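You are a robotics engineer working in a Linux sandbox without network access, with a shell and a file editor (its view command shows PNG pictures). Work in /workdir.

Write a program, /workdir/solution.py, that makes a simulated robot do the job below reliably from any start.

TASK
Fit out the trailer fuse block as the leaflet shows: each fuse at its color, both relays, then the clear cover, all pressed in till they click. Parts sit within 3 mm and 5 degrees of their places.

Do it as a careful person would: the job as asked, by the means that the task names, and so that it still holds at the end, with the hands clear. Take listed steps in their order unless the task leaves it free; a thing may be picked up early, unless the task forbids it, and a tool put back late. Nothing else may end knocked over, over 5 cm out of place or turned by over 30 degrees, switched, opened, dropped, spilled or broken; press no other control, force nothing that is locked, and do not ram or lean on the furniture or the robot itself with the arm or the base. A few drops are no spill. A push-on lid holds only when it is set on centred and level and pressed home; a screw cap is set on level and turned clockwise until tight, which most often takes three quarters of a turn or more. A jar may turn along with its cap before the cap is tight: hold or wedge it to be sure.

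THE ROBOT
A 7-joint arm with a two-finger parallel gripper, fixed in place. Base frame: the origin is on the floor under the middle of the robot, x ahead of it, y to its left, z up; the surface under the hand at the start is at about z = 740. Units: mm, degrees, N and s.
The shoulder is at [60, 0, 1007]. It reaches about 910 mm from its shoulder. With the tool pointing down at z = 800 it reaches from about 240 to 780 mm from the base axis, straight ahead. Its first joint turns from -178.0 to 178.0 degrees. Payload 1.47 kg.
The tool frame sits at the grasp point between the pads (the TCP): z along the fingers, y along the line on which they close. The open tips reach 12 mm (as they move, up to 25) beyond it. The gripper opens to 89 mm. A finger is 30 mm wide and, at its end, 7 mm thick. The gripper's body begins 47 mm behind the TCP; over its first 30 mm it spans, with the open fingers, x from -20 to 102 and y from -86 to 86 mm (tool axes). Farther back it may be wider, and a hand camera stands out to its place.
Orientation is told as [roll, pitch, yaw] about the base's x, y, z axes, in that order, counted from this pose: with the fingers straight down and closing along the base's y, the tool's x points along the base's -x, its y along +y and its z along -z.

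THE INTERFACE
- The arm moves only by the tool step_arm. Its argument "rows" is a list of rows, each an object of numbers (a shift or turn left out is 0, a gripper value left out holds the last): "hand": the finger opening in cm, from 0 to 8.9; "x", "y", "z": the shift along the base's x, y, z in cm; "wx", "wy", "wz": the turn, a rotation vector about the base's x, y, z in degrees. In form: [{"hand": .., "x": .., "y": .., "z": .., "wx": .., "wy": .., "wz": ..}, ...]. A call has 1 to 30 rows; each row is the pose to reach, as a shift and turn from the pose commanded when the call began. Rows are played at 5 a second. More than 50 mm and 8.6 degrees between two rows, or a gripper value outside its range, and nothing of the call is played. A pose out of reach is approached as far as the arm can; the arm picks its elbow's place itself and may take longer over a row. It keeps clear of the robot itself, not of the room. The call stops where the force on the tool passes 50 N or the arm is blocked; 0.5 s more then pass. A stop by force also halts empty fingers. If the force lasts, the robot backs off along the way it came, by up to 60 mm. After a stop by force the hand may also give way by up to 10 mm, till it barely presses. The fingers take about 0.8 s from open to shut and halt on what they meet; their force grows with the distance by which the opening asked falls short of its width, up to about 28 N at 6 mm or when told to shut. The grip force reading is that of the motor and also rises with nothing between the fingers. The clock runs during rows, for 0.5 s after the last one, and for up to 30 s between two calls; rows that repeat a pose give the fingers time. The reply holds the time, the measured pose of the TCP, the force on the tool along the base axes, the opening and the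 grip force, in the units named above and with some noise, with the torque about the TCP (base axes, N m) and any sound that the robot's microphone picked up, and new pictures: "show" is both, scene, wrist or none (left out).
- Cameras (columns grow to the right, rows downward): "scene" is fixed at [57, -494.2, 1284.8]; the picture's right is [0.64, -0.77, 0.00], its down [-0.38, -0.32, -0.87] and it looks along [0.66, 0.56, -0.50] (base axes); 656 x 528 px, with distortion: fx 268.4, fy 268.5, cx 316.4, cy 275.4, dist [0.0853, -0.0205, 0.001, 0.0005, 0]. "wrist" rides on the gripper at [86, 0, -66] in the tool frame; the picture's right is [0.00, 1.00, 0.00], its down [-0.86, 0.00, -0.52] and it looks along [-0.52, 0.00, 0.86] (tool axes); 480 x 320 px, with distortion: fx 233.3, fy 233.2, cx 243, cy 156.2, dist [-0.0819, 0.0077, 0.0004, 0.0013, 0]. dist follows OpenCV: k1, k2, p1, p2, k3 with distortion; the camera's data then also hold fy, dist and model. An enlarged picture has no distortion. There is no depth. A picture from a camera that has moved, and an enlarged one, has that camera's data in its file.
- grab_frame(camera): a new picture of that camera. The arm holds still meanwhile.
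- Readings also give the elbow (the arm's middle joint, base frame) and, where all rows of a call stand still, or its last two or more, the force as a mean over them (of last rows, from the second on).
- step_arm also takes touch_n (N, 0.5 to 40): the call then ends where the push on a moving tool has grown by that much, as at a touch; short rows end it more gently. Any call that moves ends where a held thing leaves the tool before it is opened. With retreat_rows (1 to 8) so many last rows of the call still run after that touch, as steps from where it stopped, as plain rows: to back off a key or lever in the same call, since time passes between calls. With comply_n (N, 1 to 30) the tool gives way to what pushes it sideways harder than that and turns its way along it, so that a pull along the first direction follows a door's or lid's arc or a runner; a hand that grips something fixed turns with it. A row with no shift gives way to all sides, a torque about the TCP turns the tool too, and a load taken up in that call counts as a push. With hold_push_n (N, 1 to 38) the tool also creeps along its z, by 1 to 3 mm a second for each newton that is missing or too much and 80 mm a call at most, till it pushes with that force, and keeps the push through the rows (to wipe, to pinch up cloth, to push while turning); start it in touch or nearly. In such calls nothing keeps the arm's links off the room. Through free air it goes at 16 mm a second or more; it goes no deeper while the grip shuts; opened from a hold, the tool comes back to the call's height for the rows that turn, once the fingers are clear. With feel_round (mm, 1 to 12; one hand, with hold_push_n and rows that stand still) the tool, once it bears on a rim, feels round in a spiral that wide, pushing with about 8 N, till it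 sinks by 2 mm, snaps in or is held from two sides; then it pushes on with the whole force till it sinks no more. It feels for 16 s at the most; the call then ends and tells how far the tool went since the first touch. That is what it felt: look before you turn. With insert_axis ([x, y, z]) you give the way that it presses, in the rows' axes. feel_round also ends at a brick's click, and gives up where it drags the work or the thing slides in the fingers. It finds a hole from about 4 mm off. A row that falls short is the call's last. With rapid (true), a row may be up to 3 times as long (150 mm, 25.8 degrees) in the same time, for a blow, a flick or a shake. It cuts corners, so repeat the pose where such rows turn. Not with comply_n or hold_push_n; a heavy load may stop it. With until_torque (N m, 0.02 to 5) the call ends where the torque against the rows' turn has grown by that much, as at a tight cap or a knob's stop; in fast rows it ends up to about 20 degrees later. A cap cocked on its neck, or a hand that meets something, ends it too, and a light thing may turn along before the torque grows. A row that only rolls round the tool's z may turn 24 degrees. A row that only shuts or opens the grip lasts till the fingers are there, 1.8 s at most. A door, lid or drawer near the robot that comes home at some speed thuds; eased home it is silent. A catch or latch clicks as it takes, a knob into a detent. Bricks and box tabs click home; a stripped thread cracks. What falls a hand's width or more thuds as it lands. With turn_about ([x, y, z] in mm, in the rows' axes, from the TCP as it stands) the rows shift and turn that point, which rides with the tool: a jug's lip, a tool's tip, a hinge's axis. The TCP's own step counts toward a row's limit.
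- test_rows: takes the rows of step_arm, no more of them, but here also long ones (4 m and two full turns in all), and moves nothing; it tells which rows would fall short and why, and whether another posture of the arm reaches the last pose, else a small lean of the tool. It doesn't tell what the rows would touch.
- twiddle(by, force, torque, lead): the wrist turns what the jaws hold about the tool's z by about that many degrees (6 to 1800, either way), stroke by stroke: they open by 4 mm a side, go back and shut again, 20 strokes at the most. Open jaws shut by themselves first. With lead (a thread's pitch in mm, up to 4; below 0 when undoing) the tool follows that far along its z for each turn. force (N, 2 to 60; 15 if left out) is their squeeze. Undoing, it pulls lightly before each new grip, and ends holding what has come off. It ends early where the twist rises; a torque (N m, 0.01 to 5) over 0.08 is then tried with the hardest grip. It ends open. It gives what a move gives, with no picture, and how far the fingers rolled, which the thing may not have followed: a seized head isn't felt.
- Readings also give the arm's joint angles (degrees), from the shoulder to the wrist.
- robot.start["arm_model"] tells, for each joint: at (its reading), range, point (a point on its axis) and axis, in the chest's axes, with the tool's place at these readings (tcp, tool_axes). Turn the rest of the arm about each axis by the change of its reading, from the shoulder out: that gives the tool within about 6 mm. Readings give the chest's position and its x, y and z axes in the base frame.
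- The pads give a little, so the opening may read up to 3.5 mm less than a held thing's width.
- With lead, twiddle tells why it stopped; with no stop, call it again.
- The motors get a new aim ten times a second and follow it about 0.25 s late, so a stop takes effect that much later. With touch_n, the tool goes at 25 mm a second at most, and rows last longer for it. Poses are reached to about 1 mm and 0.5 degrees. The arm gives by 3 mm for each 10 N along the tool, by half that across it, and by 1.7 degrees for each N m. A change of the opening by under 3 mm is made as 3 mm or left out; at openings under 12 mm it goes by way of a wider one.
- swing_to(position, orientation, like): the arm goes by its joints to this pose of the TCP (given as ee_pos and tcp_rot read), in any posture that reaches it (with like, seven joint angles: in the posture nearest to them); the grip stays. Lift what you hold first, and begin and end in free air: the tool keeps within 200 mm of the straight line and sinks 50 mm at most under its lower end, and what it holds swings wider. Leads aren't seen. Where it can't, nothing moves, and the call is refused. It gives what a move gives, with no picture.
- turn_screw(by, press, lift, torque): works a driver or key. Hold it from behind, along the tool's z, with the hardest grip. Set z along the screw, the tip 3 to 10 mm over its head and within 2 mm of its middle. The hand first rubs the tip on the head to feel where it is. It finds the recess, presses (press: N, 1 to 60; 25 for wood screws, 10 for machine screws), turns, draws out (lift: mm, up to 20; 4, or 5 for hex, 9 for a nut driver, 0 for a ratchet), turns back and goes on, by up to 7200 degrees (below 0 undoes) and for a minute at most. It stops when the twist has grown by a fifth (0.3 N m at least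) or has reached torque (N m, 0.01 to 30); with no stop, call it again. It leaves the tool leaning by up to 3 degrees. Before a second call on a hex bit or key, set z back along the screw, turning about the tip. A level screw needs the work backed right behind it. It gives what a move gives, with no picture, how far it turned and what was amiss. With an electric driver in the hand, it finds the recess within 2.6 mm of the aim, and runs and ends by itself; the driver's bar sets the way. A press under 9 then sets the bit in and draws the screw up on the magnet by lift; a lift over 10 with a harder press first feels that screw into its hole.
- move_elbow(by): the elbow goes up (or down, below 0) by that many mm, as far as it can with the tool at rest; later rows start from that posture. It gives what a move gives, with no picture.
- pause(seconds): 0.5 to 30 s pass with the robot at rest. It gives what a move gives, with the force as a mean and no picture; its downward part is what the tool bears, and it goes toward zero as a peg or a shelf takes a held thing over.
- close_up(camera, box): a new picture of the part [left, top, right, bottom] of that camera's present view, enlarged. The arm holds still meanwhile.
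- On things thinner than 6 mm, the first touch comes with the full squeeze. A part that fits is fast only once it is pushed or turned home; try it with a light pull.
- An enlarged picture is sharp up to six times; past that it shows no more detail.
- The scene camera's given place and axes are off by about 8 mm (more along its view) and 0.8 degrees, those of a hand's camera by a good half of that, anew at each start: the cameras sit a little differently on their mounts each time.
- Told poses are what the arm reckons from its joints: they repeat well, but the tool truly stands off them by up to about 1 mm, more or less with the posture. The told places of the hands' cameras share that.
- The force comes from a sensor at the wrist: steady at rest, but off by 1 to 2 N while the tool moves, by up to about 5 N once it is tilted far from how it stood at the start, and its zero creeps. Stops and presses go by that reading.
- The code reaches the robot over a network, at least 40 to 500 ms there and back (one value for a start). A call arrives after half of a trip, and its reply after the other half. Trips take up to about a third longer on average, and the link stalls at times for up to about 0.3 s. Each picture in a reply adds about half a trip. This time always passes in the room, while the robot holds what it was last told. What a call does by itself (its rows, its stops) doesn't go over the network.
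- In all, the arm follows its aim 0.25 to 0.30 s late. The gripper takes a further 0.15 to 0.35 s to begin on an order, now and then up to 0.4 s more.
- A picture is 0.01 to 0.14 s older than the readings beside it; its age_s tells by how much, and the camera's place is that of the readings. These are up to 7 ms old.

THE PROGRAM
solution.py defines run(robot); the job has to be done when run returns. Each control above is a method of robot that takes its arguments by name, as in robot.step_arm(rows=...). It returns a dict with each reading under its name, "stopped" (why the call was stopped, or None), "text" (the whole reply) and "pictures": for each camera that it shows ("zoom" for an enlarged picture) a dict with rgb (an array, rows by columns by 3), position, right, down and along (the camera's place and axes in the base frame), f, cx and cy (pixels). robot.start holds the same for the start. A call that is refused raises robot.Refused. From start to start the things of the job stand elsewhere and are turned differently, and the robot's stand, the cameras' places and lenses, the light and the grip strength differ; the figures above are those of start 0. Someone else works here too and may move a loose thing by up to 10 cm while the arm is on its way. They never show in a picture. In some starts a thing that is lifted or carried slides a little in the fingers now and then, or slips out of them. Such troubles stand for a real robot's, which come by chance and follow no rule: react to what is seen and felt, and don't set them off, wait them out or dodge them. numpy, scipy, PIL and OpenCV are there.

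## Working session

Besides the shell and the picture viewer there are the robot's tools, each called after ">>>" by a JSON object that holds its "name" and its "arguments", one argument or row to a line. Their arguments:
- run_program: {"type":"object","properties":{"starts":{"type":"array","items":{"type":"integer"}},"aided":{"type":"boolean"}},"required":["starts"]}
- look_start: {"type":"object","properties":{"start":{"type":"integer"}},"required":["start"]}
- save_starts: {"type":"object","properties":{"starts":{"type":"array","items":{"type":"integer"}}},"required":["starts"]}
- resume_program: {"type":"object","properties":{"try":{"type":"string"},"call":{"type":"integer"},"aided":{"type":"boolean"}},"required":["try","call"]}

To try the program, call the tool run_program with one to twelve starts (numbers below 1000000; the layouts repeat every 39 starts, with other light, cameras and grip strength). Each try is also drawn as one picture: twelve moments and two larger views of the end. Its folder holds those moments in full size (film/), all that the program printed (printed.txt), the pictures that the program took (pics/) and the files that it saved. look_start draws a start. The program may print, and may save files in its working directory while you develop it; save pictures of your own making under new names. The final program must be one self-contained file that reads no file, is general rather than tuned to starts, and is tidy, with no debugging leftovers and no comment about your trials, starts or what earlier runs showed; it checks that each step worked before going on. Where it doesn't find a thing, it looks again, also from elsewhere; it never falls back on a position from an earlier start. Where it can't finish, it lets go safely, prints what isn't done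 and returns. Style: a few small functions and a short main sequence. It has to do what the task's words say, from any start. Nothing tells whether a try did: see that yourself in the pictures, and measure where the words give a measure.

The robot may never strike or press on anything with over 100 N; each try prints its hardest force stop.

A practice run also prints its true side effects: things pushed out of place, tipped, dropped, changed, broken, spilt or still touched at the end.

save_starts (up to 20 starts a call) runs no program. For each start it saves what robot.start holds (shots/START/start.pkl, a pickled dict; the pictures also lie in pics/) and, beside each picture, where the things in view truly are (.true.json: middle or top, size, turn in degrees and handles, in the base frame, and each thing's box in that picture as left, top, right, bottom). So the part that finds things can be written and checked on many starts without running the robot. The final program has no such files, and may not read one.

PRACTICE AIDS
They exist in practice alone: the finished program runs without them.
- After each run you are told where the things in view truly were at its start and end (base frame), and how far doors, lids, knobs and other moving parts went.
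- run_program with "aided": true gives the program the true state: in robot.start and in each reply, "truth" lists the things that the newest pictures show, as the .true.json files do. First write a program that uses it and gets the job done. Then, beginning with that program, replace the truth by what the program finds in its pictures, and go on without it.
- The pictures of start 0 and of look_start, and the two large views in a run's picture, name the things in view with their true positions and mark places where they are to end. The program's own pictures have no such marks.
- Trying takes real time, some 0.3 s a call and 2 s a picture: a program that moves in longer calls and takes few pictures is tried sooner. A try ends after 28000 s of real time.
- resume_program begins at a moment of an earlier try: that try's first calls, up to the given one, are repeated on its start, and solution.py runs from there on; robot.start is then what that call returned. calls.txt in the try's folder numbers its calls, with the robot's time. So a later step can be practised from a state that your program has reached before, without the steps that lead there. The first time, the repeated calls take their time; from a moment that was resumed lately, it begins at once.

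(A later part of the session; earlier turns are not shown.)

```bash
cd /workdir && cat src/f_job.py
```

```text
# ---------------------------------------------------------------- the job

@dataclass
class Part:
    name: str
    tint: str
    shape: Shape
    seat: np.ndarray

    def offset_from_seat(self, pose):
        """How far a pose is off the seat: sideways, upward, and turned."""
        relative = inverse(self.seat) @ pose
        turned = min(norm(turn_between(relative, turn(yaw * Z))) for yaw in (0, 180))
        return norm(relative[:2, 3]), relative[2, 3], turned

    def stands_in_seat(self, pose):
        sideways, upward, turned = self.offset_from_seat(pose)
        return sideways < 4 and -4 < upward < 14 and turned < 10

    def goals(self):
        """Where the part is let go of, just short of its click."""
        return [shift((2 if self.shape is COVER else 5) * Z) @ self.seat @ turn(yaw * Z) for yaw in (0, 180)]


class Bench:
    """Knows where the block and the loose things are."""

    def __init__(self, arm):
        self.arm, self.room, self.camera = arm, arm.room, Camera(arm)
        self.block, self.guesses, self.fitted = None, {}, []

    def find_block(self):
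        """Looks around from high up till a view centred on the block confirms it."""
        self.room.boxes["leaflet"] = Box(shift([700, 0, TABLE]), (1000, 2000, 540))
        shoulder = self.arm.chain.shoulder * [1, 1, 0]
        side = np.sign(self.arm.pose[1, 3])
        for heading in side * np.array([0, 30, -30, 60, -60]):
            frame = shift(shoulder) @ turn(heading * Z) @ shift([500, 0, TABLE])
            for _ in range(2):
                target = frame[:3, 3]
                eye = shoulder + 450 * unit(unit((target - shoulder) * [1, 1, 0]) + 0.5 * X) + 1260 * Z
                view = self.camera.look(target, eye - target, 1000)
                score, frame = match_block(view, frame, 900, range(-60, 61, 5), 5)
                score, frame = match_block(view, frame, 400, range(-4, 5), 2.5)
                if score > 0.7 and norm(frame[:3, 3] - target) < 120:
                    return frame
                if score < 0.55:
                    break
        raise Setback("the fuse block is not in sight")

    def fence(self, block):
        """Takes the block as the middle of the workplace and keeps the arm inside it."""
        self.block = block
        self.room.boxes.update(block_boxes(block))
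        for name, middle in (("back", [1430, 0, 0]), ("left", [0, 1600, 0]), ("right", [0, -1750, 0])):
            self.room.boxes[name] = Box(block @ shift(middle), (2000, 2000, 4000))

    def overview(self, back=0):
        """Pictures that cover the workplace."""
        axes = self.block[:3, :3]
        return [self.camera.look(carry(self.block, [x, y, 0]), axes @ [-x / 2 - back, -0.15 * y, 430], 1000, axes @ X)
                for x, y in ((-120, 380), (150, 380), (150, 0), (170, -360), (-120, -360), (-120, 0))]

    def read_label(self):
        """Views the label from several sides; returns its colours in the order of the sockets."""
        axes, label = self.block[:3, :3], carry(self.block, LABEL.mean(0))
        views = []
        for aside, offset, spin in ((100, [0, 0, 220], 0), (-100, [0, 0, 220], 0), (0, [-20, -80, 180], -70),
                                    (0, [-70, 0, 320], 0), (0, [-20, 80, 180], 70)):
            self.camera.aim_at(label + axes @ Y * aside, axes @ offset, carry(turn(spin * Z), axes @ X))
            views.append(self.camera.shoot(label, 150))
        block, colours = calibrate(self.camera, views, self.block)
        self.fence(block)
        return colours

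    def get_bearings(self):
        """Finds the block, the leaflet and the loose things; returns the parts in the order of fitting."""
        self.fence(self.find_block())
        self.room.boxes["leaflet"] = Box(self.block @ shift([310, 0, 0]), (400, 900, 540))
        views = self.overview()
        self.camera.table_tint += np.median([tints_of(view)[::4, ::4] for view in views], (0, 1, 2))
        colours = self.read_label()
        leaflet, quality = fit_leaflet(views, self.block)
        if quality > 0.4:
            self.room.boxes["leaflet"] = leaflet
        self.take_stock(views)
        return self.parts_list(colours)

    def parts_list(self, colours):
        seat = lambda row, height: self.block @ shift([0, row, height])
        return ([Part(f"{colour} fuse", colour, FUSE, seat(row, 52.0)) for colour, row in zip(colours, FUSE_ROWS)]
                + [Part(f"relay {n + 1}", "relay", RELAY, seat(row, 54.9)) for n, row in enumerate(RELAY_ROWS)]
                + [Part("cover", "cover", COVER, seat(0, 50.0))])

    def sightings(self, view, tint):
        """Places where a view shows something that may be a loose part of this tint."""
        label = Box(self.block @ shift(LABEL[0] * [1, 0, 1]), (26, 240, 1))
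        hidden = [label, *(self.room.boxes[name] for name in ("leaflet", *self.fitted))]
        if tint == "cover":
            return blobs(view, tint, TABLE + 35, (7.5, 15), (3000, 40000), hidden[1:2])
        widths, areas = ((6, 12), (400, 2600)) if tint == "relay" else ((10, 5), (120, 1600))
        return blobs(view, tint, TABLE + 15, widths, areas, hidden)

    def map_clutter(self, view, cleared=()):
        names = ("leaflet", "cover", "board", "wires", "base", "bar", *self.fitted)
        boxes = [self.room.boxes[name] for name in names if name in self.room.boxes]
        boxes = [Box(box.pose, np.add(box.size, 4)) for box in boxes]
        self.room.note(clutter(view, boxes, cleared), [Box(box.pose, np.add(box.size, 6)) for box in boxes])

    def take_stock(self, views):
        """Notes where parts may lie, the likeliest places first, and what else is on the table."""
        for tint in (*FUSE_COLOURS, "relay", "cover"):
            places = [place for view in views for place in self.sightings(view, tint)]
            local = [carry(inverse(self.block), place) for place in places]
            doubt = [(abs(x) < 60 and abs(y) < 120) + 2 * (abs(x - 30) > 320 or abs(y) > 580) for x, y, _ in local]
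            self.guesses[tint] = []
            for index in np.argsort(doubt, kind="stable"):
                if all(norm(places[index] - known) > 35 for known in self.guesses[tint]):
                    self.guesses[tint].append(places[index])
        if self.guesses["cover"]:
            starts = [flat_pose(*place[:2], TABLE + 25.5, yaw) for place in self.guesses["cover"] for yaw in range(0, 180, 20)]
            pose = fit(COVER, "cover", views, starts, ON_TABLE, (20, 10, 5, 2.5))[0]
            self.room.boxes["cover"] = COVER.hull(pose, 2)
            self.guesses["cover"].insert(0, pose[:3, 3])
        for view in views:
            self.map_clutter(view)

    def inspect(self, part, guess):
        """Looks at a place from three sides; returns the pose of the part there, or None."""
        nearest = lambda view, place: min(self.sightings(view, part.tint), key=lambda seen: norm(seen - place), default=None)
        span, height = (290, 370) if part.shape is COVER else (90, 330)
        for _ in range(3):
            wide = self.camera.look(guess, height * Z, 1000)
            guess, aimed = nearest(wide, guess), guess
            if guess is None:
                return None
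            if norm((guess - aimed)[:2]) < 35:
                break
        outward = unit((guess - self.arm.chain.shoulder) * [1, 1, 0])
        views = [self.camera.shoot(guess, span)]
        views += [self.camera.look(guess, side * np.cross(Z, outward) - 50 * outward + (height - 80) * Z, span)
                  for side in (125, -125)]
        seen = [(view, place) for view in views if (place := nearest(view, guess)) is not None]
        middle = meeting_point(*zip(*seen)) if len(seen) > 1 else guess
        if part.shape is COVER:
            pose, quality = fit_cover(views, middle - 25 * Z)
            self.room.boxes.pop("cover", None)
        else:
            pose, quality = fit_part(part.shape, part.tint, views, middle - (0.35 * part.shape.size[1]) * Z)
        if quality < 0.33:
            return None
        self.map_clutter(wide, [part.shape.hull(pose, 2)])
        return pose

    def locate(self, part):
        """The part's pose; where it is not at any noted place, the whole workplace is searched anew."""
        for back in (None, 0, 120):
            if back is not None:
                self.take_stock(self.overview(back))
            guesses = self.guesses[part.tint]
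            while guesses:
                with suppress(NoWay):
                    pose = self.inspect(part, guesses.pop(0))
                    if pose is not None:
                        guesses.insert(0, pose[:3, 3])
                        return pose
        return None

    def note_fitted(self, part):
        self.guesses[part.tint].pop(0)
        self.room.boxes[part.name] = Box(part.seat, part.shape.size)
        self.fitted.append(part.name)

    def free_spots(self, shape):
        """Poses on the open table before the block, the roomiest first: the cover upright, other parts lying."""
        stance, probes = (np.eye(4), shape.points) if shape is COVER else (LYING, grid([0], [0], range(0, 161, 40)))
        poses = np.array([resting(shape, self.block @ flat_pose(x, y, 0, yaw) @ stance)
                          for x, y, yaw in grid(range(-210, -100, 20), range(-330, 331, 30), (0, 180))])
        gaps = self.room.clearance(carry(poses, probes), 0, ("table",))
        radius = norm(poses[:, :2, 3] - self.arm.chain.shoulder[:2])
        return poses[np.argsort(0.1 * np.abs(radius - 400) - gaps.clip(0, 60) + RANDOM.uniform(0, 4, len(poses)))]


def height_over(arm, goal):
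    return (arm.pose - goal)[2, 3]


def touch_down(arm, goal, beyond, force):
    """Lowers the tool to `goal` and `beyond` mm past it, till it touches; returns its height over `goal`."""
    if not arm.move(shift(10 * Z) @ goal, step=5, touch_n=force + 3):
        arm.move(shift(-beyond * Z) @ goal, step=1.5, touch_n=force)
    return height_over(arm, goal)


def check_place(bench, part, pose):
    """Looks at a fuse or relay from where the hand hovers; returns its exact pose, unless it has been moved."""
    view = bench.camera.shoot(pose[:3, 3], 65)
    seen, quality = fit(part.shape, part.tint, [view], [pose] * 3, ON_TABLE, (2, 1, 0.4))
    if quality < 0.3 or norm((seen - pose)[:3, 3]) > 7 or norm(turn_between(seen, pose)) > 8:
        raise Setback("it is no longer where it was")
    return seen if lies_on_table(part.shape, pose, 0.1) else pose


def check_grip(arm, plan):
    if not plan.widths[0] < arm.opening < plan.widths[1]:
        raise Setback(f"the fingers stand {arm.opening:.0f} mm apart")


def pick_up(bench, part, pose, plan):
    """Grips the part; returns its pose in the tool's frame."""
    arm = bench.arm
    arm.travel(shift(HOVER) @ pose @ plan.grasp, plan.pick_posture)
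    arm.grip(plan.opening)
    if part.shape is not COVER:
        pose = check_place(bench, part, pose)
    goal = pose @ plan.grasp
    arm.move(shift(HOVER) @ goal)
    tip_height = carry(goal, finger_balls(plan.opening)[:, :3])[:, 2].min() - TABLE
    to_table = tip_height < 2.5
    height = touch_down(arm, goal, tip_height + 3 if to_table else 0, 3)
    if height > (2.5 if to_table else 4):
        raise Setback("the fingers met something beside it")
    if to_table:
        pose = shift((height + tip_height) * Z) @ pose
        arm.move_by(tip_height * Z)
    arm.grip(0)
    check_grip(arm, plan)
    held = inverse(arm.pose) @ pose
    held[1, 3] = 0
    return held


def lay(arm, plan, goal):
    """Lowers the held part onto the table."""
    if touch_down(arm, goal, 10, 3) > 12:
        raise Setback("something lies in its way")


def insert(arm, plan, goal):
    """Works the held part into its socket till it stands, trying a little to each side where it does not go in."""
    along_pads = np.cross(Z, goal[:3, 1])
    for offset in (0, 3, -3, 6, -6):
        aim = shift(offset * along_pads) @ goal
        arm.move(shift(height_over(arm, goal) * Z) @ aim)
        touched = touch_down(arm, aim, 0, 4)
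        if touched < 12:
            for force in (10, 16, 1.5):
                arm.push(force)
        check_grip(arm, plan)
        height = height_over(arm, goal)
        if height < np.clip(touched - 2.5, 2, 7):
            return
        arm.move_by(max(5, 18 - height) * Z)
    raise Setback("it does not go in")


def put_down(bench, part, pose, held):
    """Sets the held part down at a free spot of the table, the same way up as at `pose`."""
    arm, shape = bench.arm, part.shape
    arm.move_by(max(0, TABLE + 130 - arm.pose[2, 3]) * Z, step=10)
    for spot in bench.free_spots(shape)[:12]:
        poses = np.array([resting(shape, pose_of((turn(yaw * Z) @ pose)[:3, :3], spot[:3, 3])) for yaw in range(0, 360, 20)])
        tools = poses @ inverse(held)
        postures, costs = arm.approaches(tools, HOVER)
        gaps = np.min([*hand_gaps(bench.room, tools, arm.opening + 12),
                       bench.room.clearance(carry(poses, shape.points), 8, ("table",))], 0)
        costs = np.where(gaps > 3, costs, np.inf)
        with suppress(NoWay):
            if np.isfinite(costs.min()):
                arm.travel(shift(HOVER) @ tools[costs.argmin()], postures[costs.argmin()])
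                return touch_down(arm, tools[costs.argmin()], 10, 3)
    return arm.move_by(-140 * Z, step=5, touch_n=4)


def transfer(bench, part, pose, plan, set_down):
    """Takes the part, carries it to its goal and lets go of it there; after a setback it goes back on the table."""
    arm, size = bench.arm, part.shape.size
    held = pick_up(bench, part, pose, plan)
    arm.load = np.c_[carry(held, np.linspace(-0.4, 0.4, 5)[:, None] * size * Y), [0.75 * size[0]] * 5]
    try:
        if arm.move_by(HOVER, step=5, touch_n=30):
            raise Setback(arm.reply["stopped"])
        arm.travel(shift(HOVER) @ plan.goal @ inverse(held), plan.place_posture)
        check_grip(arm, plan)
        set_down(arm, plan, plan.goal @ inverse(held))
    except Setback:
        arm.grip(0)
        if arm.opening > 5:
            put_down(bench, part, pose, held)
        raise
    finally:
        arm.load = NO_LOAD
        bench.guesses[part.tint][0] = np.r_[(arm.pose @ held)[:2, 3], TABLE + 25]
    arm.grip(plan.opening)
    arm.move_by(HOVER, step=15)


def press_home(bench, part):
    """Presses the part in with the shut fingers till it clicks, then feels how deep it sits."""
    arm = bench.arm
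    top = part.seat @ shift((part.shape.size[2] / 2 + tip_length(0)) * Z)
    tools = np.array([top @ turn(yaw * Z) @ pose_of(FINGERS_DOWN) for yaw in (0, 180)])
    postures, costs = arm.approaches(tools, HOVER)
    costs += 10 * (15 - hand_gaps(bench.room, tools, 0)[1]).clip(0)
    goal = tools[costs.argmin()]
    arm.grip(0)
    arm.travel(shift(HOVER) @ goal, postures[costs.argmin()])
    height, clicked = touch_down(arm, goal, 3, 3), False
    if -2.5 < height < 13:
        clicked = any("heard" in arm.push(force) for force in (16, 22, 28, 34, 38, 38))
        arm.move_by(10 * Z)
        height = touch_down(arm, goal, 3, 3)
    arm.move_by(HOVER)
    if abs(height) > (2.4 if clicked else 1.6):
        raise Setback("it did not click home")


def slide_out(bench, part, pose):
    """Slides a part that the fingers cannot get round into the open."""
    arm, plan = bench.arm, plan_slide(bench.arm, part.shape, pose)
    if plan is None:
        raise Setback("it is out of reach")
    tool, posture, slide = plan
    arm.grip(0)
    arm.travel(shift(HOVER) @ tool, posture)
    if abs(touch_down(arm, tool, 6, 3)) < 5:
        arm.move_by(slide, step=5, hold_push_n=5, insert_axis=[0, 0, -1])
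        bench.guesses[part.tint][0] = pose[:3, 3] + slide
    arm.move_by(HOVER)


def plan_insertion(bench, part, pose):
    return plan_transfer(bench.arm, part.shape, pose, part.goals(), TABLE + BAR_TOP + 1.5)


def lay_out(bench, part, pose):
    """Lays a part where it can be taken the right way for its socket; tells whether there was a way to."""
    shape = part.shape
    rolls = (0, 12, -12, 24, -24) if shape is COVER else (0,)
    spots = (spot for spot in bench.free_spots(shape)[:50] if plan_insertion(bench, part, spot))
    for spot in islice(spots, 4):
        goals = [resting(shape, spot @ turn(spin * Z)) for spin in range(0, 360, 180 if abs(pose[2, 0]) < 0.6 else 90)]
        plan = plan_transfer(bench.arm, shape, pose, goals, TABLE + 2, rolls)
        if plan and plan_insertion(bench, part, plan.goal):
            transfer(bench, part, pose, plan, lay)
            return True
    return False


def let_go(arm):
    """Opens the fingers a little, unless they are shut and empty, and lifts the hand clear."""
    if arm.opening > 3:
        arm.grip(min(arm.opening + 10, 89))
    arm.move_by(max(0, TABLE + 160 - arm.pose[2, 3]) * Z, step=15)


def install(bench, part):
    """Brings one part into its socket and presses it home; tells whether that succeeded."""
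    for _ in range(10):
        try:
            pose = bench.locate(part)
            if pose is None:
                return False
            if not part.stands_in_seat(pose):
                plan = plan_insertion(bench, part, pose)
                if plan is None:
                    if not lay_out(bench, part, pose):
                        slide_out(bench, part, pose)
                    continue
                transfer(bench, part, pose, plan, insert)
            press_home(bench, part)
        except Setback as setback:
            print(f"{part.name}: {setback}")
            let_go(bench.arm)
        else:
            bench.note_fitted(part)
            return True
    return False


def run(robot):
    bench = Bench(Arm(robot, Room()))
    parts = bench.get_bearings()
    while parts and install(bench, parts[0]):
        parts = parts[1:]
    let_go(bench.arm)
    print("Not done: " + ", ".join(part.name for part in parts) if parts else "The fuse block is fitted out.")
```

```bash
cd /workdir && cat src/e_plan.py
```

```text
# ---------------------------------------------------------------- planning grasps

HOVER = 55 * Z
TIP_GAP = 0.8
WRIST, WRIST_REACH = -247 * Z, 722


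@dataclass
class Transfer:
    """A way to take a part and set it down: the tool's pose in the part's frame, and where the part ends."""
    grasp: np.ndarray
    widths: tuple
    opening: float
    goal: np.ndarray
    pick_posture: np.ndarray
    place_posture: np.ndarray


def up_across(axis):
    """The steepest upward direction that is square to `axis`."""
    return unit(Z - axis * axis[..., 2:])


def grasps_across(shape, pose, axis, roll):
    """Tool poses, in the part's frame, that close along one of its axes or `roll` degrees off it."""
    level = np.cross(pose[:3, axis], up_across(pose[:3, axis]))
    closing = carry(turn(roll * level), pose[:3, axis])
    up = up_across(closing)
    sideways = (0, 25, -25, 50, -50) if shape is COVER else (0, 6, -6, 12, -12)
    lean, sign, side, lift = grid(np.radians(np.arange(-66, 67, 4)), (1, -1), sideways, (0, 5, 10, 15)).T[..., None]
    along, across = level * np.sin(lean) - up * np.cos(lean), sign * closing
    tips = pose[:3, 3] + 8 * along + side * level + lift * up
    tools = pose_of(np.stack([np.cross(across, along), across, along], -1), tips - tip_length(shape.size[axis]) * along)
    return inverse(pose) @ tools


def kept_above(grasps, pose, floor, width, opening):
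    """The grasps, shifted on the part at `pose` so that the finger tips stay above `floor`."""
    tools = pose @ grasps
    lowest = carry(tools, grid((-15, 15), (-opening / 2 - 7, opening / 2 + 7), [tip_length(width)]))[..., 2].min(1)
    up = up_across(tools[:, :3, 1])
    return inverse(pose) @ shift(up * np.maximum(floor - lowest, 0)[:, None] / up[:, 2:]) @ tools


def pad_area(shape, grasps, axis):
    """How much of the part's side lies under the finger that has the poorer hold."""
    counts = [2 if k == axis else 31 if side > 100 else 11 for k, side in enumerate(shape.size)]
    points = grid(*(np.linspace(-0.47, 0.47, count) for count in counts)) * shape.size
    x, _, z = np.moveaxis(carry(inverse(grasps), points), -1, 0)
    tip = tip_length(shape.size[axis])
    under = (np.abs(x) < 15) & (z < tip) & (z > tip - 35)
    shares = [under[:, side * points[:, axis] > 0].mean(1) for side in (1, -1)]
    return np.min(shares, 0) * shape.size.prod() / shape.size[axis]


def hand_gaps(room, tools, opening, touching=("table",)):
    """Gaps round the fingers, which may come close to `touching`, and round the rest of the hand."""
    fingers, hand = finger_balls(opening), hand_balls(opening)
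    return (room.clearance(carry(tools, fingers[:, :3]), 0, touching),
            room.clearance(carry(tools, hand[:, :3]), hand[:, 3]))


def transfer_options(arm, shape, pose, goal, floor, rolls):
    """Grasps that are free both at `pose` and at `goal`, as (cost, grasp, widths, opening, goal)."""
    for axis, spare, roll in product((0,) if shape is COVER else (0, 1), (12, 6), rolls):
        if abs(pose[2, axis]) > 0.6 or abs(goal[2, axis]) > 0.6:
            continue
        width, widest = shape.size[axis], shape.size[axis] + 0.65 * abs(roll)
        opening, grasps = widest + spare, grasps_across(shape, pose, axis, roll)
        grasps = grasps[(goal @ grasps)[:, 2, 2] < -0.35]
        for frame, level in ((pose, TABLE + TIP_GAP), (goal, floor)):
            grasps = kept_above(grasps, frame, level, width, opening)
        area = pad_area(shape, grasps, axis)
        usable = area > (220 if shape is COVER else 42)
        usable &= norm(carry(pose @ grasps, WRIST) - arm.chain.shoulder) < WRIST_REACH
        usable &= (shape.hull(np.eye(4)).distance(carry(grasps, BODY[:, :3])) - BODY[:, 3]).min(1) > 8
        grasps, area = grasps[usable], area[usable]
        fingers, hand = np.min([hand_gaps(arm.room, pose @ grasps, opening),
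                                *(hand_gaps(arm.room, goal @ grasps, gap, ("table", "bar")) for gap in (width, opening))], 0)
        lean = np.degrees(np.arccos(-np.array([(frame @ grasps)[:, 2, 2] for frame in (pose, goal)]).clip(-1, 1)))
        off_middle = norm(carry(grasps, 15 * Z))
        costs = (6000 / area + 6 * (6 - fingers).clip(0) + 3 * (10 - hand).clip(0) + 0.3 * lean.sum(0)
                 + 0.5 * off_middle + 3 * (12 - spare))
        for index in np.flatnonzero((fingers > 1) & (hand > 3)):
            yield costs[index], grasps[index], (width - 4, widest + 2.5), opening, goal


def plan_transfer(arm, shape, pose, goals, floor, rolls=(0,)):
    """The best way to bring a part from `pose` to one of `goals`, or None."""
    options = sorted((option for goal in goals for option in transfer_options(arm, shape, pose, goal, floor, rolls)),
                     key=lambda option: option[0])
    for first in range(0, min(len(options), 600), 100):
        batch = options[first:first + 100]
        picks, pick_costs = arm.approaches(np.array([pose @ option[1] for option in batch]), HOVER)
        places, place_costs = arm.approaches(np.array([option[4] @ option[1] for option in batch]), HOVER)
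        costs = np.array([option[0] for option in batch]) + 0.4 * (pick_costs + place_costs) + 0.08 * norm(picks - places)
        best = costs.argmin()
        if np.isfinite(costs[best]):
            return Transfer(*batch[best][1:], picks[best], places[best])
    return None


def fingertip_poses(point, leans, outward):
    """Poses of the shut fingers with their lowest edge on `point`, leaning outward by each of `leans`."""
    poses = []
    for lean, yaw in product(leans, range(0, 360, 30)):
        tool = turn(lean * np.cross(outward, Z)) @ turn(yaw * Z) @ pose_of(FINGERS_DOWN)
        corners = carry(tool, grid((-15, 15), (-7, 7), [tip_length(0)]))
        lowest = corners[corners[:, 2] < corners[:, 2].min() + 0.5].mean(0)
        poses.append(shift(point - lowest) @ tool)
    return np.array(poses)


def plan_slide(arm, shape, pose):
    """How to slide a part into the open or into reach with a finger on its top: tool pose, posture, shift."""
    outline = carry(pose, np.vstack([shape.points, shape.corners]))
    top = np.r_[pose[:2, 3], pose[2, 3] + (shape.size / 2 / np.maximum(np.abs(pose[2, :3]), 1e-6)).min()]
    outward = unit((top - arm.chain.shoulder) * [1, 1, 0])
    headings = np.radians(np.arange(0, 360, 10))
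    slides = np.vstack([length * np.c_[np.cos(headings), np.sin(headings), 0 * headings] for length in (30, 60, 110)])
    swept = outline + slides[:, None, None] * np.linspace(0.15, 1, 8)[:, None, None]
    gaps = arm.room.clearance(swept * [1, 1, 0] + (TABLE + 5) * Z, 0, ("table",))
    too_far = (norm((top + slides - arm.chain.shoulder)[:, :2]) - 680).clip(0)
    costs = too_far + 0.1 * norm(slides) - gaps[:, -1].clip(0, 25) - 8 * gaps.clip(-10, 4).sum(1)
    tools = fingertip_poses(top, (0, 15, 25, 35), outward)
    postures, awkward = arm.approaches(tools, HOVER)
    awkward += 150 * norm(tools[:, :2, 2])
    for slide in slides[np.argsort(costs)[:12]]:
        gaps = np.min([hand_gaps(arm.room, shift(share * slide) @ tools, 0) for share in (0, 0.5, 1)], (0, 1))
        total = np.where(gaps > 1.5, awkward - 10 * gaps.clip(0, 6), np.inf)
        if np.isfinite(total.min()):
            return tools[total.argmin()], postures[total.argmin()], slide
    return None
```

```bash
cd /workdir && cat src/b_block.py src/c_vision.py src/d_find.py
```

```text
# ---------------------------------------------------------------- finding the block
# The block's frame lies on the table under the middle of its row of sockets:
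# x points away from the label, y along the row toward the first fuse.

FUSE_ROWS = 91.8 - 24.0 * np.arange(5)
RELAY_ROWS = (-42.1, -85.0)
LABEL = np.array([[-40.8, row - 0.2, 24.9] for row in FUSE_ROWS])
BAR_TOP = 47.0


def block_boxes(block):
    spans = {"board": ((-61, 76), 137, 11), "wires": ((25, 68), 127, 24), "base": ((-52, 33), 117, 25),
             "bar": ((-26, 26), 111, BAR_TOP)}
    return {name: Box(block @ shift([(near + far) / 2, 0, top / 2]), (far - near, 2 * half, top))
            for name, ((near, far), half, top) in spans.items()}


def block_pattern(scale):
    """A plain drawing of the block from above."""
    image = np.full((170, 300, 3), (180, 170, 155), np.uint8)
    patches = [((-62, 74), (-137, 137), (170, 130, 90)), ((-53, 32), (-117, 117), (55, 55, 60)),
               ((55, 66), (-125, 85), (50, 50, 50)), ((-52, -32), (-117, 117), (220, 220, 220))]
    patches += [((-50, -34), (row - 10, row + 10), (140, 120, 90)) for row in FUSE_ROWS]
    patches += [((-14, 14), (row - 4, row + 4), (95, 80, 50)) for row in FUSE_ROWS]
    patches += [((-14, 14), (row - 12, row + 12), (110, 90, 55)) for row in RELAY_ROWS]
    for (x0, x1), (y0, y1), colour in patches:
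        image[round(85 + x0):round(85 + x1), round(150 + y0):round(150 + y1)] = colour
    return cv2.resize(image, None, fx=1 / scale, fy=1 / scale, interpolation=cv2.INTER_AREA)


def match_block(view, around, size, yaws, scale):
    """The pose near `around` at which the picture is most like the block, and how much so."""
    pattern, found = block_pattern(scale), []
    border = np.median(view.rgb, (0, 1)).tolist()
    for yaw in yaws:
        frame = around @ turn(yaw * Z)
        image = view.laid_flat(view.rgb, frame @ shift(28 * Z), (size, size), scale, border, cv2.INTER_LINEAR)
        likeness = cv2.matchTemplate(image, pattern, cv2.TM_CCOEFF_NORMED)
        place = np.unravel_index(likeness.argmax(), likeness.shape)
        offset = (place + np.divide(pattern.shape[:2], 2)) * scale - size / 2
        found.append((likeness.max(), frame @ shift([*offset, 0])))
    return max(found, key=lambda match: match[0])


# ---------------------------------------------------------------- colours
# A tint is (red against blue, green against both) on a log scale, counted from the table's.

TINTS = {"table": [(0, 0)], "wood": [(0.42, 0.04), (0.72, 0.13)], "paper": [(-0.11, -0.025)],
         "relay": [(-0.21, -0.04)], "cover": [(-0.15, 0.017)], "purple": [(-0.3, -0.35)],
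         "green": [(-0.3, 0.4)], "blue": [(-0.75, -0.1)], "red": [(0.6, -0.38), (1.1, -0.6)],
         "yellow": [(0.62, 0.22), (1.1, 0.42)], "orange": [(0.68, -0.07), (1.1, 0.03), (1.6, 0.17)]}
FUSE_COLOURS = ("green", "blue", "yellow", "red", "orange")


def blurred(image, sigma):
    return cv2.GaussianBlur(image, (0, 0), sigma)


def log_colours(view):
    return np.log(view.rgb.astype(np.float32) + 8)


def tints_of(view):
    """Each pixel's tint. Where red is overexposed, it is taken to be at least as on the table."""
    red, green, blue = np.moveaxis(blurred(log_colours(view), 1.2), -1, 0)
    warmth, greenness = view.camera.table_tint
    red = np.where(red > np.log(250), np.maximum(red, green + warmth / 2 - greenness), red)
    return np.stack([red - blue - warmth, green - (red + blue) / 2 - greenness], -1)


def likeness(view, name):
    """How much each pixel has the tint `name` rather than another one, from 0 to 1."""
    warmth, greenness = np.moveaxis(tints_of(view), -1, 0)
    rivals = ("table", "wood") if name == "paper" else set(TINTS) - {name, "paper"}
    own, other = (np.min([np.hypot(warmth - a, 3.5 * (greenness - b)) for key in keys for a, b in TINTS[key]], 0)
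                  for keys in ([name], rivals))
    like = np.clip(0.5 + (other - own) / 0.12, 0, 1)
    if name in ("relay", "paper"):
        grey = blurred(view.rgb.mean(-1), 1.2)
        like *= np.clip((grey / np.median(grey) - 0.52) / 0.15, 0, 1)
    return like.astype(np.float32)


def silhouette(view, boxes):
    """The pixels that these boxes take up."""
    mask = np.zeros(view.rgb.shape[:2], np.uint8)
    for box in boxes:
        corners = np.clip(view.project(box.corners()), -20000, 20000).round().astype(np.int32)
        cv2.fillConvexPoly(mask, cv2.convexHull(corners), 1)
    return mask > 0


def tidied(view, mask, gap, thinnest):
    """The mask with gaps of up to `gap` mm filled, and without what is thinner than `thinnest` mm."""
    mask = mask.astype(np.uint8)
    for operation, width in ((cv2.MORPH_CLOSE, gap), (cv2.MORPH_OPEN, thinnest)):
        side = int(width * view.focal / (view.pose[2, 3] - TABLE)) | 1
        mask = cv2.morphologyEx(mask, operation, cv2.getStructuringElement(cv2.MORPH_ELLIPSE, (side, side)))
    return mask


def blobs(view, name, height, widths, areas, hidden=()):
    """Middles of the patches of a tint whose area lies within `areas`, laid onto the level at `height`."""
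    mask = tidied(view, (likeness(view, name) > 0.5) & ~silhouette(view, hidden), *widths)
    middles = []
    for contour in cv2.findContours(mask, cv2.RETR_EXTERNAL, cv2.CHAIN_APPROX_SIMPLE)[0]:
        outline = view.on_level(cv2.convexHull(contour)[:, 0], height)
        moments = cv2.moments(outline[:, :2].astype(np.float32))
        if areas[0] < moments["m00"] < areas[1]:
            middles.append(np.array([moments["m10"] / moments["m00"], moments["m01"] / moments["m00"], height]))
    return middles


def clutter(view, hidden, cleared):
    """A map of the heights of what is not bare table; `hidden` boxes block the sight, `cleared` ones count as gone."""
    ignored = silhouette(view, [*hidden, *cleared])
    things = (likeness(view, "table") < 0.25) & ~ignored
    heights = Room.WOOD * tidied(view, things, 1.5, 3)
    heights[tidied(view, things & (likeness(view, "wood") < 0.3), 3, 6) > 0] = Room.PARTS
    heights[silhouette(view, hidden)] = 255
    heights[silhouette(view, cleared)] = 0
    return view.laid_flat(heights, Room.MAP, Room.MAP_SIZE)


def calibrate(camera, views, block):
    """Refines the block's pose and the camera's mounting by the label's coloured squares.

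    Returns the pose and the colours in the order of the sockets.
    """
    sightings = []
    for view, colour in product(views, FUSE_COLOURS):
        for middle in blobs(view, colour, TABLE + LABEL[0, 2], (0.4, 0.8), (270, 430)):
            place = carry(inverse(block), middle)
            if abs(place[0] - LABEL[0, 0]) < 14 and LABEL[-1, 1] - 20 < place[1] < LABEL[0, 1] + 20:
                sightings.append((view, colour, view.project(middle), place[1]))
    rows = {colour: [row for _, seen, _, row in sightings if seen == colour] for colour in FUSE_COLOURS}
    if min(map(len, rows.values())) < 2:
        raise Setback("the label is not in clear view")
    colours = sorted(rows, key=lambda colour: -np.median(rows[colour]))

    def misfit(values):
        camera.correction = shift(values[:3]) @ turn(values[3:6])
        squares = carry(block @ flat_pose(*values[6:8], 0, values[8]), LABEL)
        errors = [(view.on_level(pixel, squares[0, 2]) - squares[colours.index(colour)])[:2]
                  for view, colour, pixel, _ in sightings]
        return np.r_[np.ravel(errors), values[:3] / 12, values[3:6] / 1.2]

    values = least_squares(misfit, np.zeros(9), loss="soft_l1", f_scale=0.4).x
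    if np.median(np.abs(misfit(values))) > 0.7:
        raise Setback("the label does not fit the block")
    return block @ flat_pose(*values[6:8], 0, values[8]), colours


# ---------------------------------------------------------------- fitting shapes to pictures

class Shape:
    """A box, with blades below it, as points along its edges. Its frame is at the box's middle."""

    def __init__(self, size, blades=(), blade_width=0.0, blade_length=0.0, clear=False):
        self.size, self.blade_length, self.clear = np.array(size, float), blade_length, clear
        half, edges = self.size / 2, []
        for axis, first, second in product(range(3), (-1, 1), (-1, 1)):
            along, one, other = np.roll(np.eye(3), -axis, 0) * [[1], [first], [second]]
            count = int(np.ceil(9 * half[axis] / half.max()))
            for share in (np.arange(count) + 0.5) / count * 1.8 - 0.9:
                edges.append([(share * along + one + other) * half, along, one, other])
        for (x, y), side in product(blades, (-0.5, 0.5)):
            for share in (0.2, 0.45, 0.7):
                edges.append([[x + side * blade_width, y, -half[2] - share * blade_length], Z, 0 * Z, 0 * Z])
            edges.append([[x + side * 2, y, -half[2] - blade_length], X, 0 * Z, 0 * Z])
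        self.points, self.along, *self.faces = np.array(edges, float).transpose(1, 0, 2)
        self.is_blade = norm(self.faces[0]) == 0
        tips = [[x + side * blade_width, y, -half[2] - blade_length] for x, y in blades for side in (-0.5, 0.5)]
        self.corners = np.vstack([Box(np.eye(4), size).corners(), *tips])

    def hull(self, pose, margin=0.0):
        """A box round the whole thing."""
        return Box(pose @ shift(-self.blade_length / 2 * Z), self.size + self.blade_length * Z + 2 * margin)

    def seen_from(self, eyes):
        """How well each edge point shows from each eye, and whether it lies on the outline."""
        sight = unit(eyes[:, None] - self.points)
        one, other = ((sight * face).sum(-1) for face in self.faces)
        outline = one * other < 0
        weight = np.where(outline, 1, np.clip(np.minimum(one, other) / 0.3, 0.5 * self.clear, 0.6))
        rays, starts = sight[:, self.is_blade] + 1e-9, self.points[self.is_blade]
        near, far = (-self.size / 2 - starts) / rays, (self.size / 2 - starts) / rays
        weight[:, self.is_blade] = np.maximum(np.minimum(near, far).max(-1), 0) > np.maximum(near, far).min(-1)
        return weight * np.sqrt(1 - np.minimum((sight * self.along).sum(-1) ** 2, 1)), outline


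FUSE = Shape((29.2, 8.9, 21.6), grid((-8, 8), [0]), 8.0, 12.7)
RELAY = Shape((30.0, 24.0, 27.0), grid((-8.5, 8.5), (-6.8, 6.8)), 6.3, 11.0)
COVER = Shape((59.0, 227.0, 51.0), clear=True)
SHEET = Shape((1.0, 420.0, 297.0))
ON_TABLE, UPRIGHT, FREELY = (1, 1, 0, 0, 0, 1), (1, 1, 1, 0, 0, 1), (1,) * 6


def edge_field(view, like, sigma):
    """Per pixel: the edge's strength as a doubled-angle vector, and the slope of the likeness."""
    image = blurred(np.dstack([log_colours(view), like]), sigma)
    down, right = (2.5 * sigma * slope for slope in np.gradient(image, axis=(0, 1)))
    doubled = np.stack([(right ** 2 - down ** 2)[..., :3].sum(-1), 2 * (right * down)[..., :3].sum(-1)], -1)
    step = np.sqrt(norm(doubled))[..., None] + 1e-6
    return np.dstack([doubled / (step * (step + 0.2)), right[..., 3], down[..., 3]]).astype(np.float32)


def agreement(shape, poses, view, field):
    """For each pose: the support that the picture gives its edges, and how much of them is in view."""
    relative = inverse(view.pose) @ poses
    weight, outline = shape.seen_from(-np.einsum("nij,ni->nj", relative[:, :3, :3], relative[:, :3, 3]))
    points, along = carry(relative, shape.points), shape.along @ np.swapaxes(relative[:, :3, :3], 1, 2)
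    spots = points[..., :2] / np.maximum(points[..., 2:], 1)
    normal = unit(along[..., :2] - spots * along[..., 2:])[..., ::-1] * (1, -1)
    inward = np.sign((normal * (relative[:, None, :2, 3] / relative[:, None, 2:3, 3] - spots)).sum(-1))
    pixels = (view.centre + view.focal * spots).astype(np.float32)
    weight *= (np.abs(pixels / view.rgb.shape[1::-1] - 0.5) < 0.495).all(-1)
    values = cv2.remap(field, pixels, None, cv2.INTER_LINEAR)
    nx, ny = np.moveaxis(normal, -1, 0)
    edge = np.maximum(values[..., 0] * (nx * nx - ny * ny) + values[..., 1] * 2 * nx * ny, 0)
    colour = outline * inward * (values[..., 2] * nx + values[..., 3] * ny)
    return (weight * (edge + 0.5 * colour)).sum(1), weight.sum(1)


def fit(shape, tint, views, poses, freedom, scales, axes=np.eye(3)):
    """Moves each of `poses` till the shape's edges lie on the pictures' edges, from coarse to fine.

    `freedom` tells which shifts and turns along `axes` are allowed. Returns the best pose and its quality.
    """
    poses, likes = np.reshape(poses, (-1, 4, 4)), [likeness(view, tint) for view in views]
    steps = np.array(freedom) * np.repeat([1, 130 / shape.size.max()], 3)

    def moved(start, change):
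        result = turn(change[:, 3:] @ axes.T) @ start
        result[:, :3, 3] = start[:, :3, 3] + change[:, :3] @ axes.T
        return result

    def scores(candidates):
        support, shown = np.sum([agreement(shape, candidates, *pair) for pair in zip(views, fields)], 0)
        return support - 0.3 * shown, support / (shown + 5)

    for scale in scales:
        sigmas = [max(1, scale * view.focal / norm((view.pose - poses[0])[:3, 3])) for view in views]
        fields = [edge_field(*parts) for parts in zip(views, likes, sigmas)]
        for spread in scale * np.geomspace(1.3, 0.4, 8):
            change = RANDOM.normal(0, spread, (len(poses), 32, 6)) * steps
            score = scores(moved(np.repeat(poses, 32, 0), change.reshape(-1, 6)))[0].reshape(-1, 32)
            best = np.argsort(-score, 1)[:, :5, None]
            poses = moved(poses, np.take_along_axis(change, best, 1).mean(1))
        poses = poses[np.argsort(-scores(poses)[0])[:max(3, len(poses) // 3)]]
    return poses[0], scores(poses[:1])[1][0]


# ---------------------------------------------------------------- finding the loose things

LYING, ON_EDGE, ON_HEAD = turn(90 * X), turn(90 * Y), turn(180 * X)
STANCES = (LYING, 360), (ON_EDGE, 360), (np.eye(4), 180), (ON_HEAD, 180)


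def resting(shape, pose):
    """The pose moved up or down till the shape touches the table."""
    return shift((TABLE - carry(pose, shape.corners)[:, 2].min()) * Z) @ pose


def lies_on_table(shape, pose, tolerance):
    return abs((resting(shape, pose) - pose)[2, 3]) < tolerance


def meeting_point(views, points):
    """The place nearest to the rays from each view through its point."""
    eyes = np.array([view.pose[:3, 3] for view in views])
    rays = unit(np.array(points) - eyes)
    across = np.eye(3) - rays[:, :, None] * rays[:, None, :]
    return np.linalg.solve(across.sum(0), np.einsum("nij,nj->i", across, eyes))


def fit_level(shape, tint, views, pose):
    """Fits once more; what is nearly level, or nearly on the table, is taken to be exactly so."""
    axis = pose[:3, np.abs(pose[2, :3]).argmax()]
    freedom = FREELY
    if abs(axis[2]) > np.cos(np.radians(9)):
        levelled = turn(np.degrees(np.cross(axis * np.sign(axis[2]), Z))) @ pose
        pose, freedom = pose_of(levelled[:3, :3], pose[:3, 3]), UPRIGHT
        if lies_on_table(shape, pose, 4.5):
            pose, freedom = resting(shape, pose), ON_TABLE
    return fit(shape, tint, views, pose, freedom, (0.8, 0.4))


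def fit_part(shape, tint, views, middle):
    """The pose of a fuse or relay near `middle`, however it lies or stands, and the quality of the fit."""
    starts = [flat_pose(*middle, yaw) @ stance for stance, arc in STANCES for yaw in range(0, arc, 30)]
    pose = fit(shape, tint, views, starts, FREELY, (3, 1.6, 0.8))[0]
    starts = [pose @ turn(yaw * Z) @ stance for stance, arc in STANCES for yaw in range(0, arc, 90)]
    return fit_level(shape, tint, views, fit(shape, tint, views, starts, FREELY, (1, 0.7, 0.4))[0])


def fit_cover(views, middle):
    starts = [flat_pose(*middle, yaw) for yaw in range(0, 180, 15)]
    pose = fit(COVER, "cover", views, starts, UPRIGHT, (9, 5, 2.5))[0]
    return fit_level(COVER, "cover", views, fit(COVER, "cover", views, pose, FREELY, (2.5, 1.5, 0.8))[0])


def fit_leaflet(views, block):
    """A box that holds the leaflet, which stands behind the block and leans back, and the quality of the fit."""
    starts = [block @ flat_pose(x, y, 132, yaw) @ turn(27 * Y)
              for x, y, yaw in grid((190, 245, 300), range(-240, 241, 80), (-16, 0, 16))]
    sheet, quality = fit(SHEET, "paper", views, starts, ON_TABLE, (20, 10, 5, 2.5))
    return Box(sheet @ shift(72 * X), (150, 426, 303)), quality
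```

```bash
cd /workdir && cat dev/tail_debug.py dev/exp2.py dev/build.sh dev/lg.sh dev/calls.sh dev/rl.py dev/ed.py
```

```text
# ---- debug harness
import pickle, functools, time as _time, traceback
_LOG=open('log.txt','w'); _PICS=[]; _STATE={}
def _fmt(x):
    if isinstance(x,np.ndarray):
        if x.shape==(4,4): return 'P(%s r%s)'%(x[:3,3].round(1).tolist(),turn_between(np.eye(4),x).round(0).astype(int).tolist())
        return str(x.round(1).tolist()) if x.size<10 else 'arr%s'%(x.shape,)
    if isinstance(x,(float,np.floating)): return '%.2f'%x
    if isinstance(x,(tuple,list)): return '('+', '.join(_fmt(y) for y in x[:4])+')'
    if isinstance(x,Part): return x.name
    if isinstance(x,Transfer): return 'T(grasp %s z%s w%.0f o%.0f goal %s q%s q%s)'%(carry(x.grasp,25*Z).round(1).tolist(),x.grasp[:3,2].round(2).tolist(),x.widths[0]+4,x.opening,_fmt(x.goal),x.pick_posture.round().astype(int).tolist(),x.place_posture.round().astype(int).tolist())
    if isinstance(x,(str,int,bool,type(None))): return str(x)
    return ''
def _say(*a): print(*a,file=_LOG,flush=True)
def _trace(owner,name,args=True):
    f=owner[name] if isinstance(owner,dict) else getattr(owner,name)
    @functools.wraps(f)
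    def g(*a,**k):
        t=_time.process_time()
        try: r=f(*a,**k)
        except Setback as e: _say(name,'!!',e); raise
        _say(name,*[_fmt(x) for x in a if args and _fmt(x)],'->',_fmt(r),'[pic %d call %d cpu %.1f]'%(len(_PICS),_STATE['n'],_time.process_time()-t)); _STATE.setdefault('ev',[]).append((name,len(_PICS),r if name in('fit_part','fit_cover','check_place','seen_in_hand') else None)); return r
    if isinstance(owner,dict): owner[name]=g
    else: setattr(owner,name,g)
for _n in 'match_block calibrate fit_leaflet fit_part fit_cover plan_transfer plan_slide pick_up'.split(): _trace(globals(),_n,False)
for _n in 'touch_down check_place insert lay press_home slide_out lay_out put_down install'.split(): _trace(globals(),_n)
_trace(Bench,'inspect')
class _Robot:
    def __init__(s,r): s._r=r; s.start=r.start; s.Refused=r.Refused; _STATE['n']=0
    def __getattr__(s,n):
        f=getattr(s._r,n)
        def g(**k):
            _STATE['n']+=1
            try: r=f(**k)
            except s.Refused as e: _say('REFUSED',n,np.round(k.get('like',[])).tolist(),e); raise
            if n=='close_up': _PICS.append((r['pictures']['zoom'],_STATE['bench'].arm.pose,r.get('truth')))
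            else:
                ex=[l[:110] for l in r['text'].split('\n') if l.split(':')[0] not in('time','ee_pos','tcp_rot','contact_force','wrist_torque','grip_width','finger_force','joint angles','elbow','chest position','chest axes',"joints allow a turn about the tool's z of",'stops so far','mean force')]
                _say('    .',_STATE['n'],n[:5],{a:b for a,b in k.items() if a not in('rows','position','orientation','like')} or '',r['time'],r['ee_pos'],r['tcp_rot'],'F',r['contact_force'],'w',r['grip_width'],np.round(r['joint angles']).astype(int).tolist(),ex or '')
            return r
        return g
_init=Bench.__init__
def _binit(s,*a): _STATE['bench']=s; _init(s,*a)
Bench.__init__=_binit
def _snapshot(b,name):
    pickle.dump(dict(block=b.block,guesses=b.guesses,fitted=b.fitted,boxes={k:(v.pose,v.size) for k,v in b.room.boxes.items()},heights=b.room.heights,
        correction=b.camera.correction,tint=b.camera.table_tint,start={k:v for k,v in _STATE.setdefault('start0',b.arm.robot.start).items()},aim=b.arm.aim,time=b.arm.reply['time'],
        parts=[(p.name,p.tint,p.seat) for p in _STATE.get('parts',[])]),open('snap_%s.pkl'%name.replace(' ','_'),'wb'))
    _say('SNAP',name,'time',b.arm.reply['time'])
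def _restore(robot,run,name):
    d=pickle.load(open('/workdir/runs/%s/snap_%s.pkl'%(run,name.replace(' ','_')),'rb'))
    now=robot.start; robot.start=d['start']; _STATE['start0']=d['start']
    b=Bench(Arm(robot,Room())); b.arm.reply=now if 'ee_pos' in now else robot.pause(seconds=0.5); b.arm.aim=b.arm.pose
    b.block,b.guesses,b.fitted=d['block'],d['guesses'],d['fitted']; b.room.boxes={k:Box(*v) for k,v in d['boxes'].items()}
    b.room.note(d['heights']); b.camera.correction,b.camera.table_tint=d['correction'],d['tint']
    parts=_STATE['parts']=b.parts_list([t for n,t,s in d['parts'][:5]])
    return b,parts
_inst=install
def install(b,p): _snapshot(b,p.name); return _inst(b,p)
_gb=Bench.get_bearings
def _gb2(s):
    _STATE['parts']=_gb(s); return _STATE['parts']
Bench.get_bearings=_gb2
_run=run
def run(robot):
    try: globals().get('_experiment',_run)(_Robot(robot))
    finally:
        if 'truth' in robot.start and not globals().get('_experiment'):
            b=_STATE['bench']
            try:
                b.camera.look(b.block[:3,3]+40*Z,330*Z,500); th=_PICS[-1][2]; th=th['things'] if isinstance(th,dict) else th
                _say('END',' '.join('%s:%s,t%s'%(t['name'][:6].strip(),carry(inverse(b.block),t['centre']).round().astype(int).tolist(),t['tilt']) for t in th if norm((t['centre']-b.block[:3,3])[:2])<115))
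            except Setback: pass
        b=_STATE['bench']
        pickle.dump(dict(pics=_PICS,block=b.block,correction=b.camera.correction,tint=b.camera.table_tint,ev=_STATE.get('ev'),heights=b.room.heights,boxes={k:(v.pose,v.size) for k,v in b.room.boxes.items()}),open('data.pkl','wb'))

def _tr(robot,b,*names):
    r=robot._r.grab_frame(camera='scene'); th=r.get('truth'); th=th['things'] if isinstance(th,dict) else th
    _say('   truth',[(t['name'],t['centre'],t['tilt'],t['yaw']) for t in th or [] if any(n in t['name'] for n in names)])
def _experiment(robot):
    b,parts=_restore(robot,'018_start3','blue fuse'); arm=b.arm
    P=flat_pose(643.6,114,771.5,-5); inward=-P[:3,0]
    tools=np.array([shift(P[:3,3]*[1,1,0]+760*Z)@turn((-5+yaw)*Z)@pose_of(FINGERS_DOWN)@shift(-tip_length(29)*Z) for yaw in (90,-90)])
    q,c=arm.approaches(tools,HOVER); goal=tools[c.argmin()]
    arm.travel(shift(HOVER)@goal,q[c.argmin()]); arm.grip(41)
    touch_down(arm,goal,4,3); arm.move_by(1*Z); arm.grip(0); _tr(robot,b,'blue','fuse holder')
    start=arm.aim; pivot=carry(start,tip_length(29)*Z)+21.6*inward-1*Z
    for a in (10,20,30,40,50,58):
        arm.move(shift(pivot)@turn(a*np.cross(Z,inward))@shift(-pivot)@start,step=3); _tr(robot,b,'blue','fuse holder')
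    arm.move_by(25*Z,step=5); _tr(robot,b,'blue','fuse holder','purple')
#!/bin/bash
cd /workdir; cat src/[a-y]_*.py "$@" > solution.py; python -m py_compile solution.py && wc -l solution.py
#!/bin/bash
# lg.sh run [from [to]] : events only, compact
awk -v a="${2:-^}" -v b="${3:-zzzz}" '$0~a{f=1} f&&$0~b{print;exit} f' /workdir/runs/$1/log.txt | grep -v -E '^    \.|^(seen_in|fit_part|match_b|carry_over|SNAP)' | sed -E 's/ cpu [0-9.]+\]/]/; s/T\(grasp.*-> None/ok/; s/ goal P\([^)]*\)//; s/^(touch_down|check_place [a-z0-9 ]*) P\([^)]*\)/\1/; s/\[pic /[p/; s/ call / c/; s/\.0([],])/\1/g; s/, /,/g' | cut -c1-${W:-170}
#!/bin/bash
awk -v a=$2 -v b=$3 '/^    \. /{ if ($2>=a && $2<=b) print }' /workdir/runs/$1/log.txt | sed -E "s/^    \. //; s/stopped in row ([0-9]+): the force on the tool changed[^']*/touch@\1/; s/'insert_axis': \[0, 0, -1\]//; s/, /,/g; s/\[-?[0-9]+(,-?[0-9]+){6}\]//; s/'//g; s/step_ //" | cut -c1-${W:-200}
from lib import *
class RunData:
    def __init__(s,run):
        s.d=d=pickle.load(open(f'/workdir/runs/{run}/data.pkl','rb'))
        class C: correction=d['correction']; table_tint=d['tint']
        s.cam=C; s.block=d['block']
    def view(s,n): return View(s.d['pics'][n-1][0],s.cam)     # n = pic count after the shot
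    def tool(s,n): return s.d['pics'][n-1][1]
    def truth(s,n): return s.d['pics'][n-1][2]
    def ev(s,name): return [(n,r) for k,n,r in s.d['ev'] if k==name]
def draw(v,shape,T,col=(0,0,255),im=None):
    im=v.rgb[:,:,::-1].copy() if im is None else im; w,_=shape.seen_from(carry(inverse(T),v.pose[:3,3])[None])
    for u,k in zip(v.project(carry(T,shape.points)),w[0]):
        if k>0.1 and abs(u).max()<1e4: cv2.circle(im,(int(u[0]*8),int(u[1]*8)),16,col,-1,cv2.LINE_AA,3)
    return im
def label(im,t):
    im=np.ascontiguousarray(im); cv2.putText(im,str(t),(5,25),0,0.8,(0,0,255),2); return im
def restore(run,name):
    d=pickle.load(open('/workdir/runs/%s/snap_%s.pkl'%(run,name.replace(' ','_')),'rb'))
    class Rb: start=d['start']
    b=Bench(Arm(Rb,Room())); b.block,b.guesses,b.fitted=d['block'],d['guesses'],d['fitted']; b.room.boxes={k:Box(*v) for k,v in d['boxes'].items()}
    b.room.note(d['heights']); b.camera.correction,b.camera.table_tint=d['correction'],d['tint']
    b.arm.reply=dict(b.arm.reply)
    return b,b.parts_list([t for n,t,s in d['parts'][:5]])
def sub(path, old, new, count=1):
    s=open(path).read(); assert s.count(old)>=1, (path, old[:60]); open(path,'w').write(s.replace(old,new) if count==0 else s.replace(old,new,count))
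def between(path, start, end, new):
    s=open(path).read(); a=s.index(start); b=s.index(end,a) if end else len(s); open(path,'w').write(s[:a]+new+s[b:])
A,B,C,D,E,F=['/workdir/src/'+n+'.py' for n in 'a_core b_block c_vision d_find e_plan f_job'.split()]; T='/workdir/dev/tail_debug.py'
```

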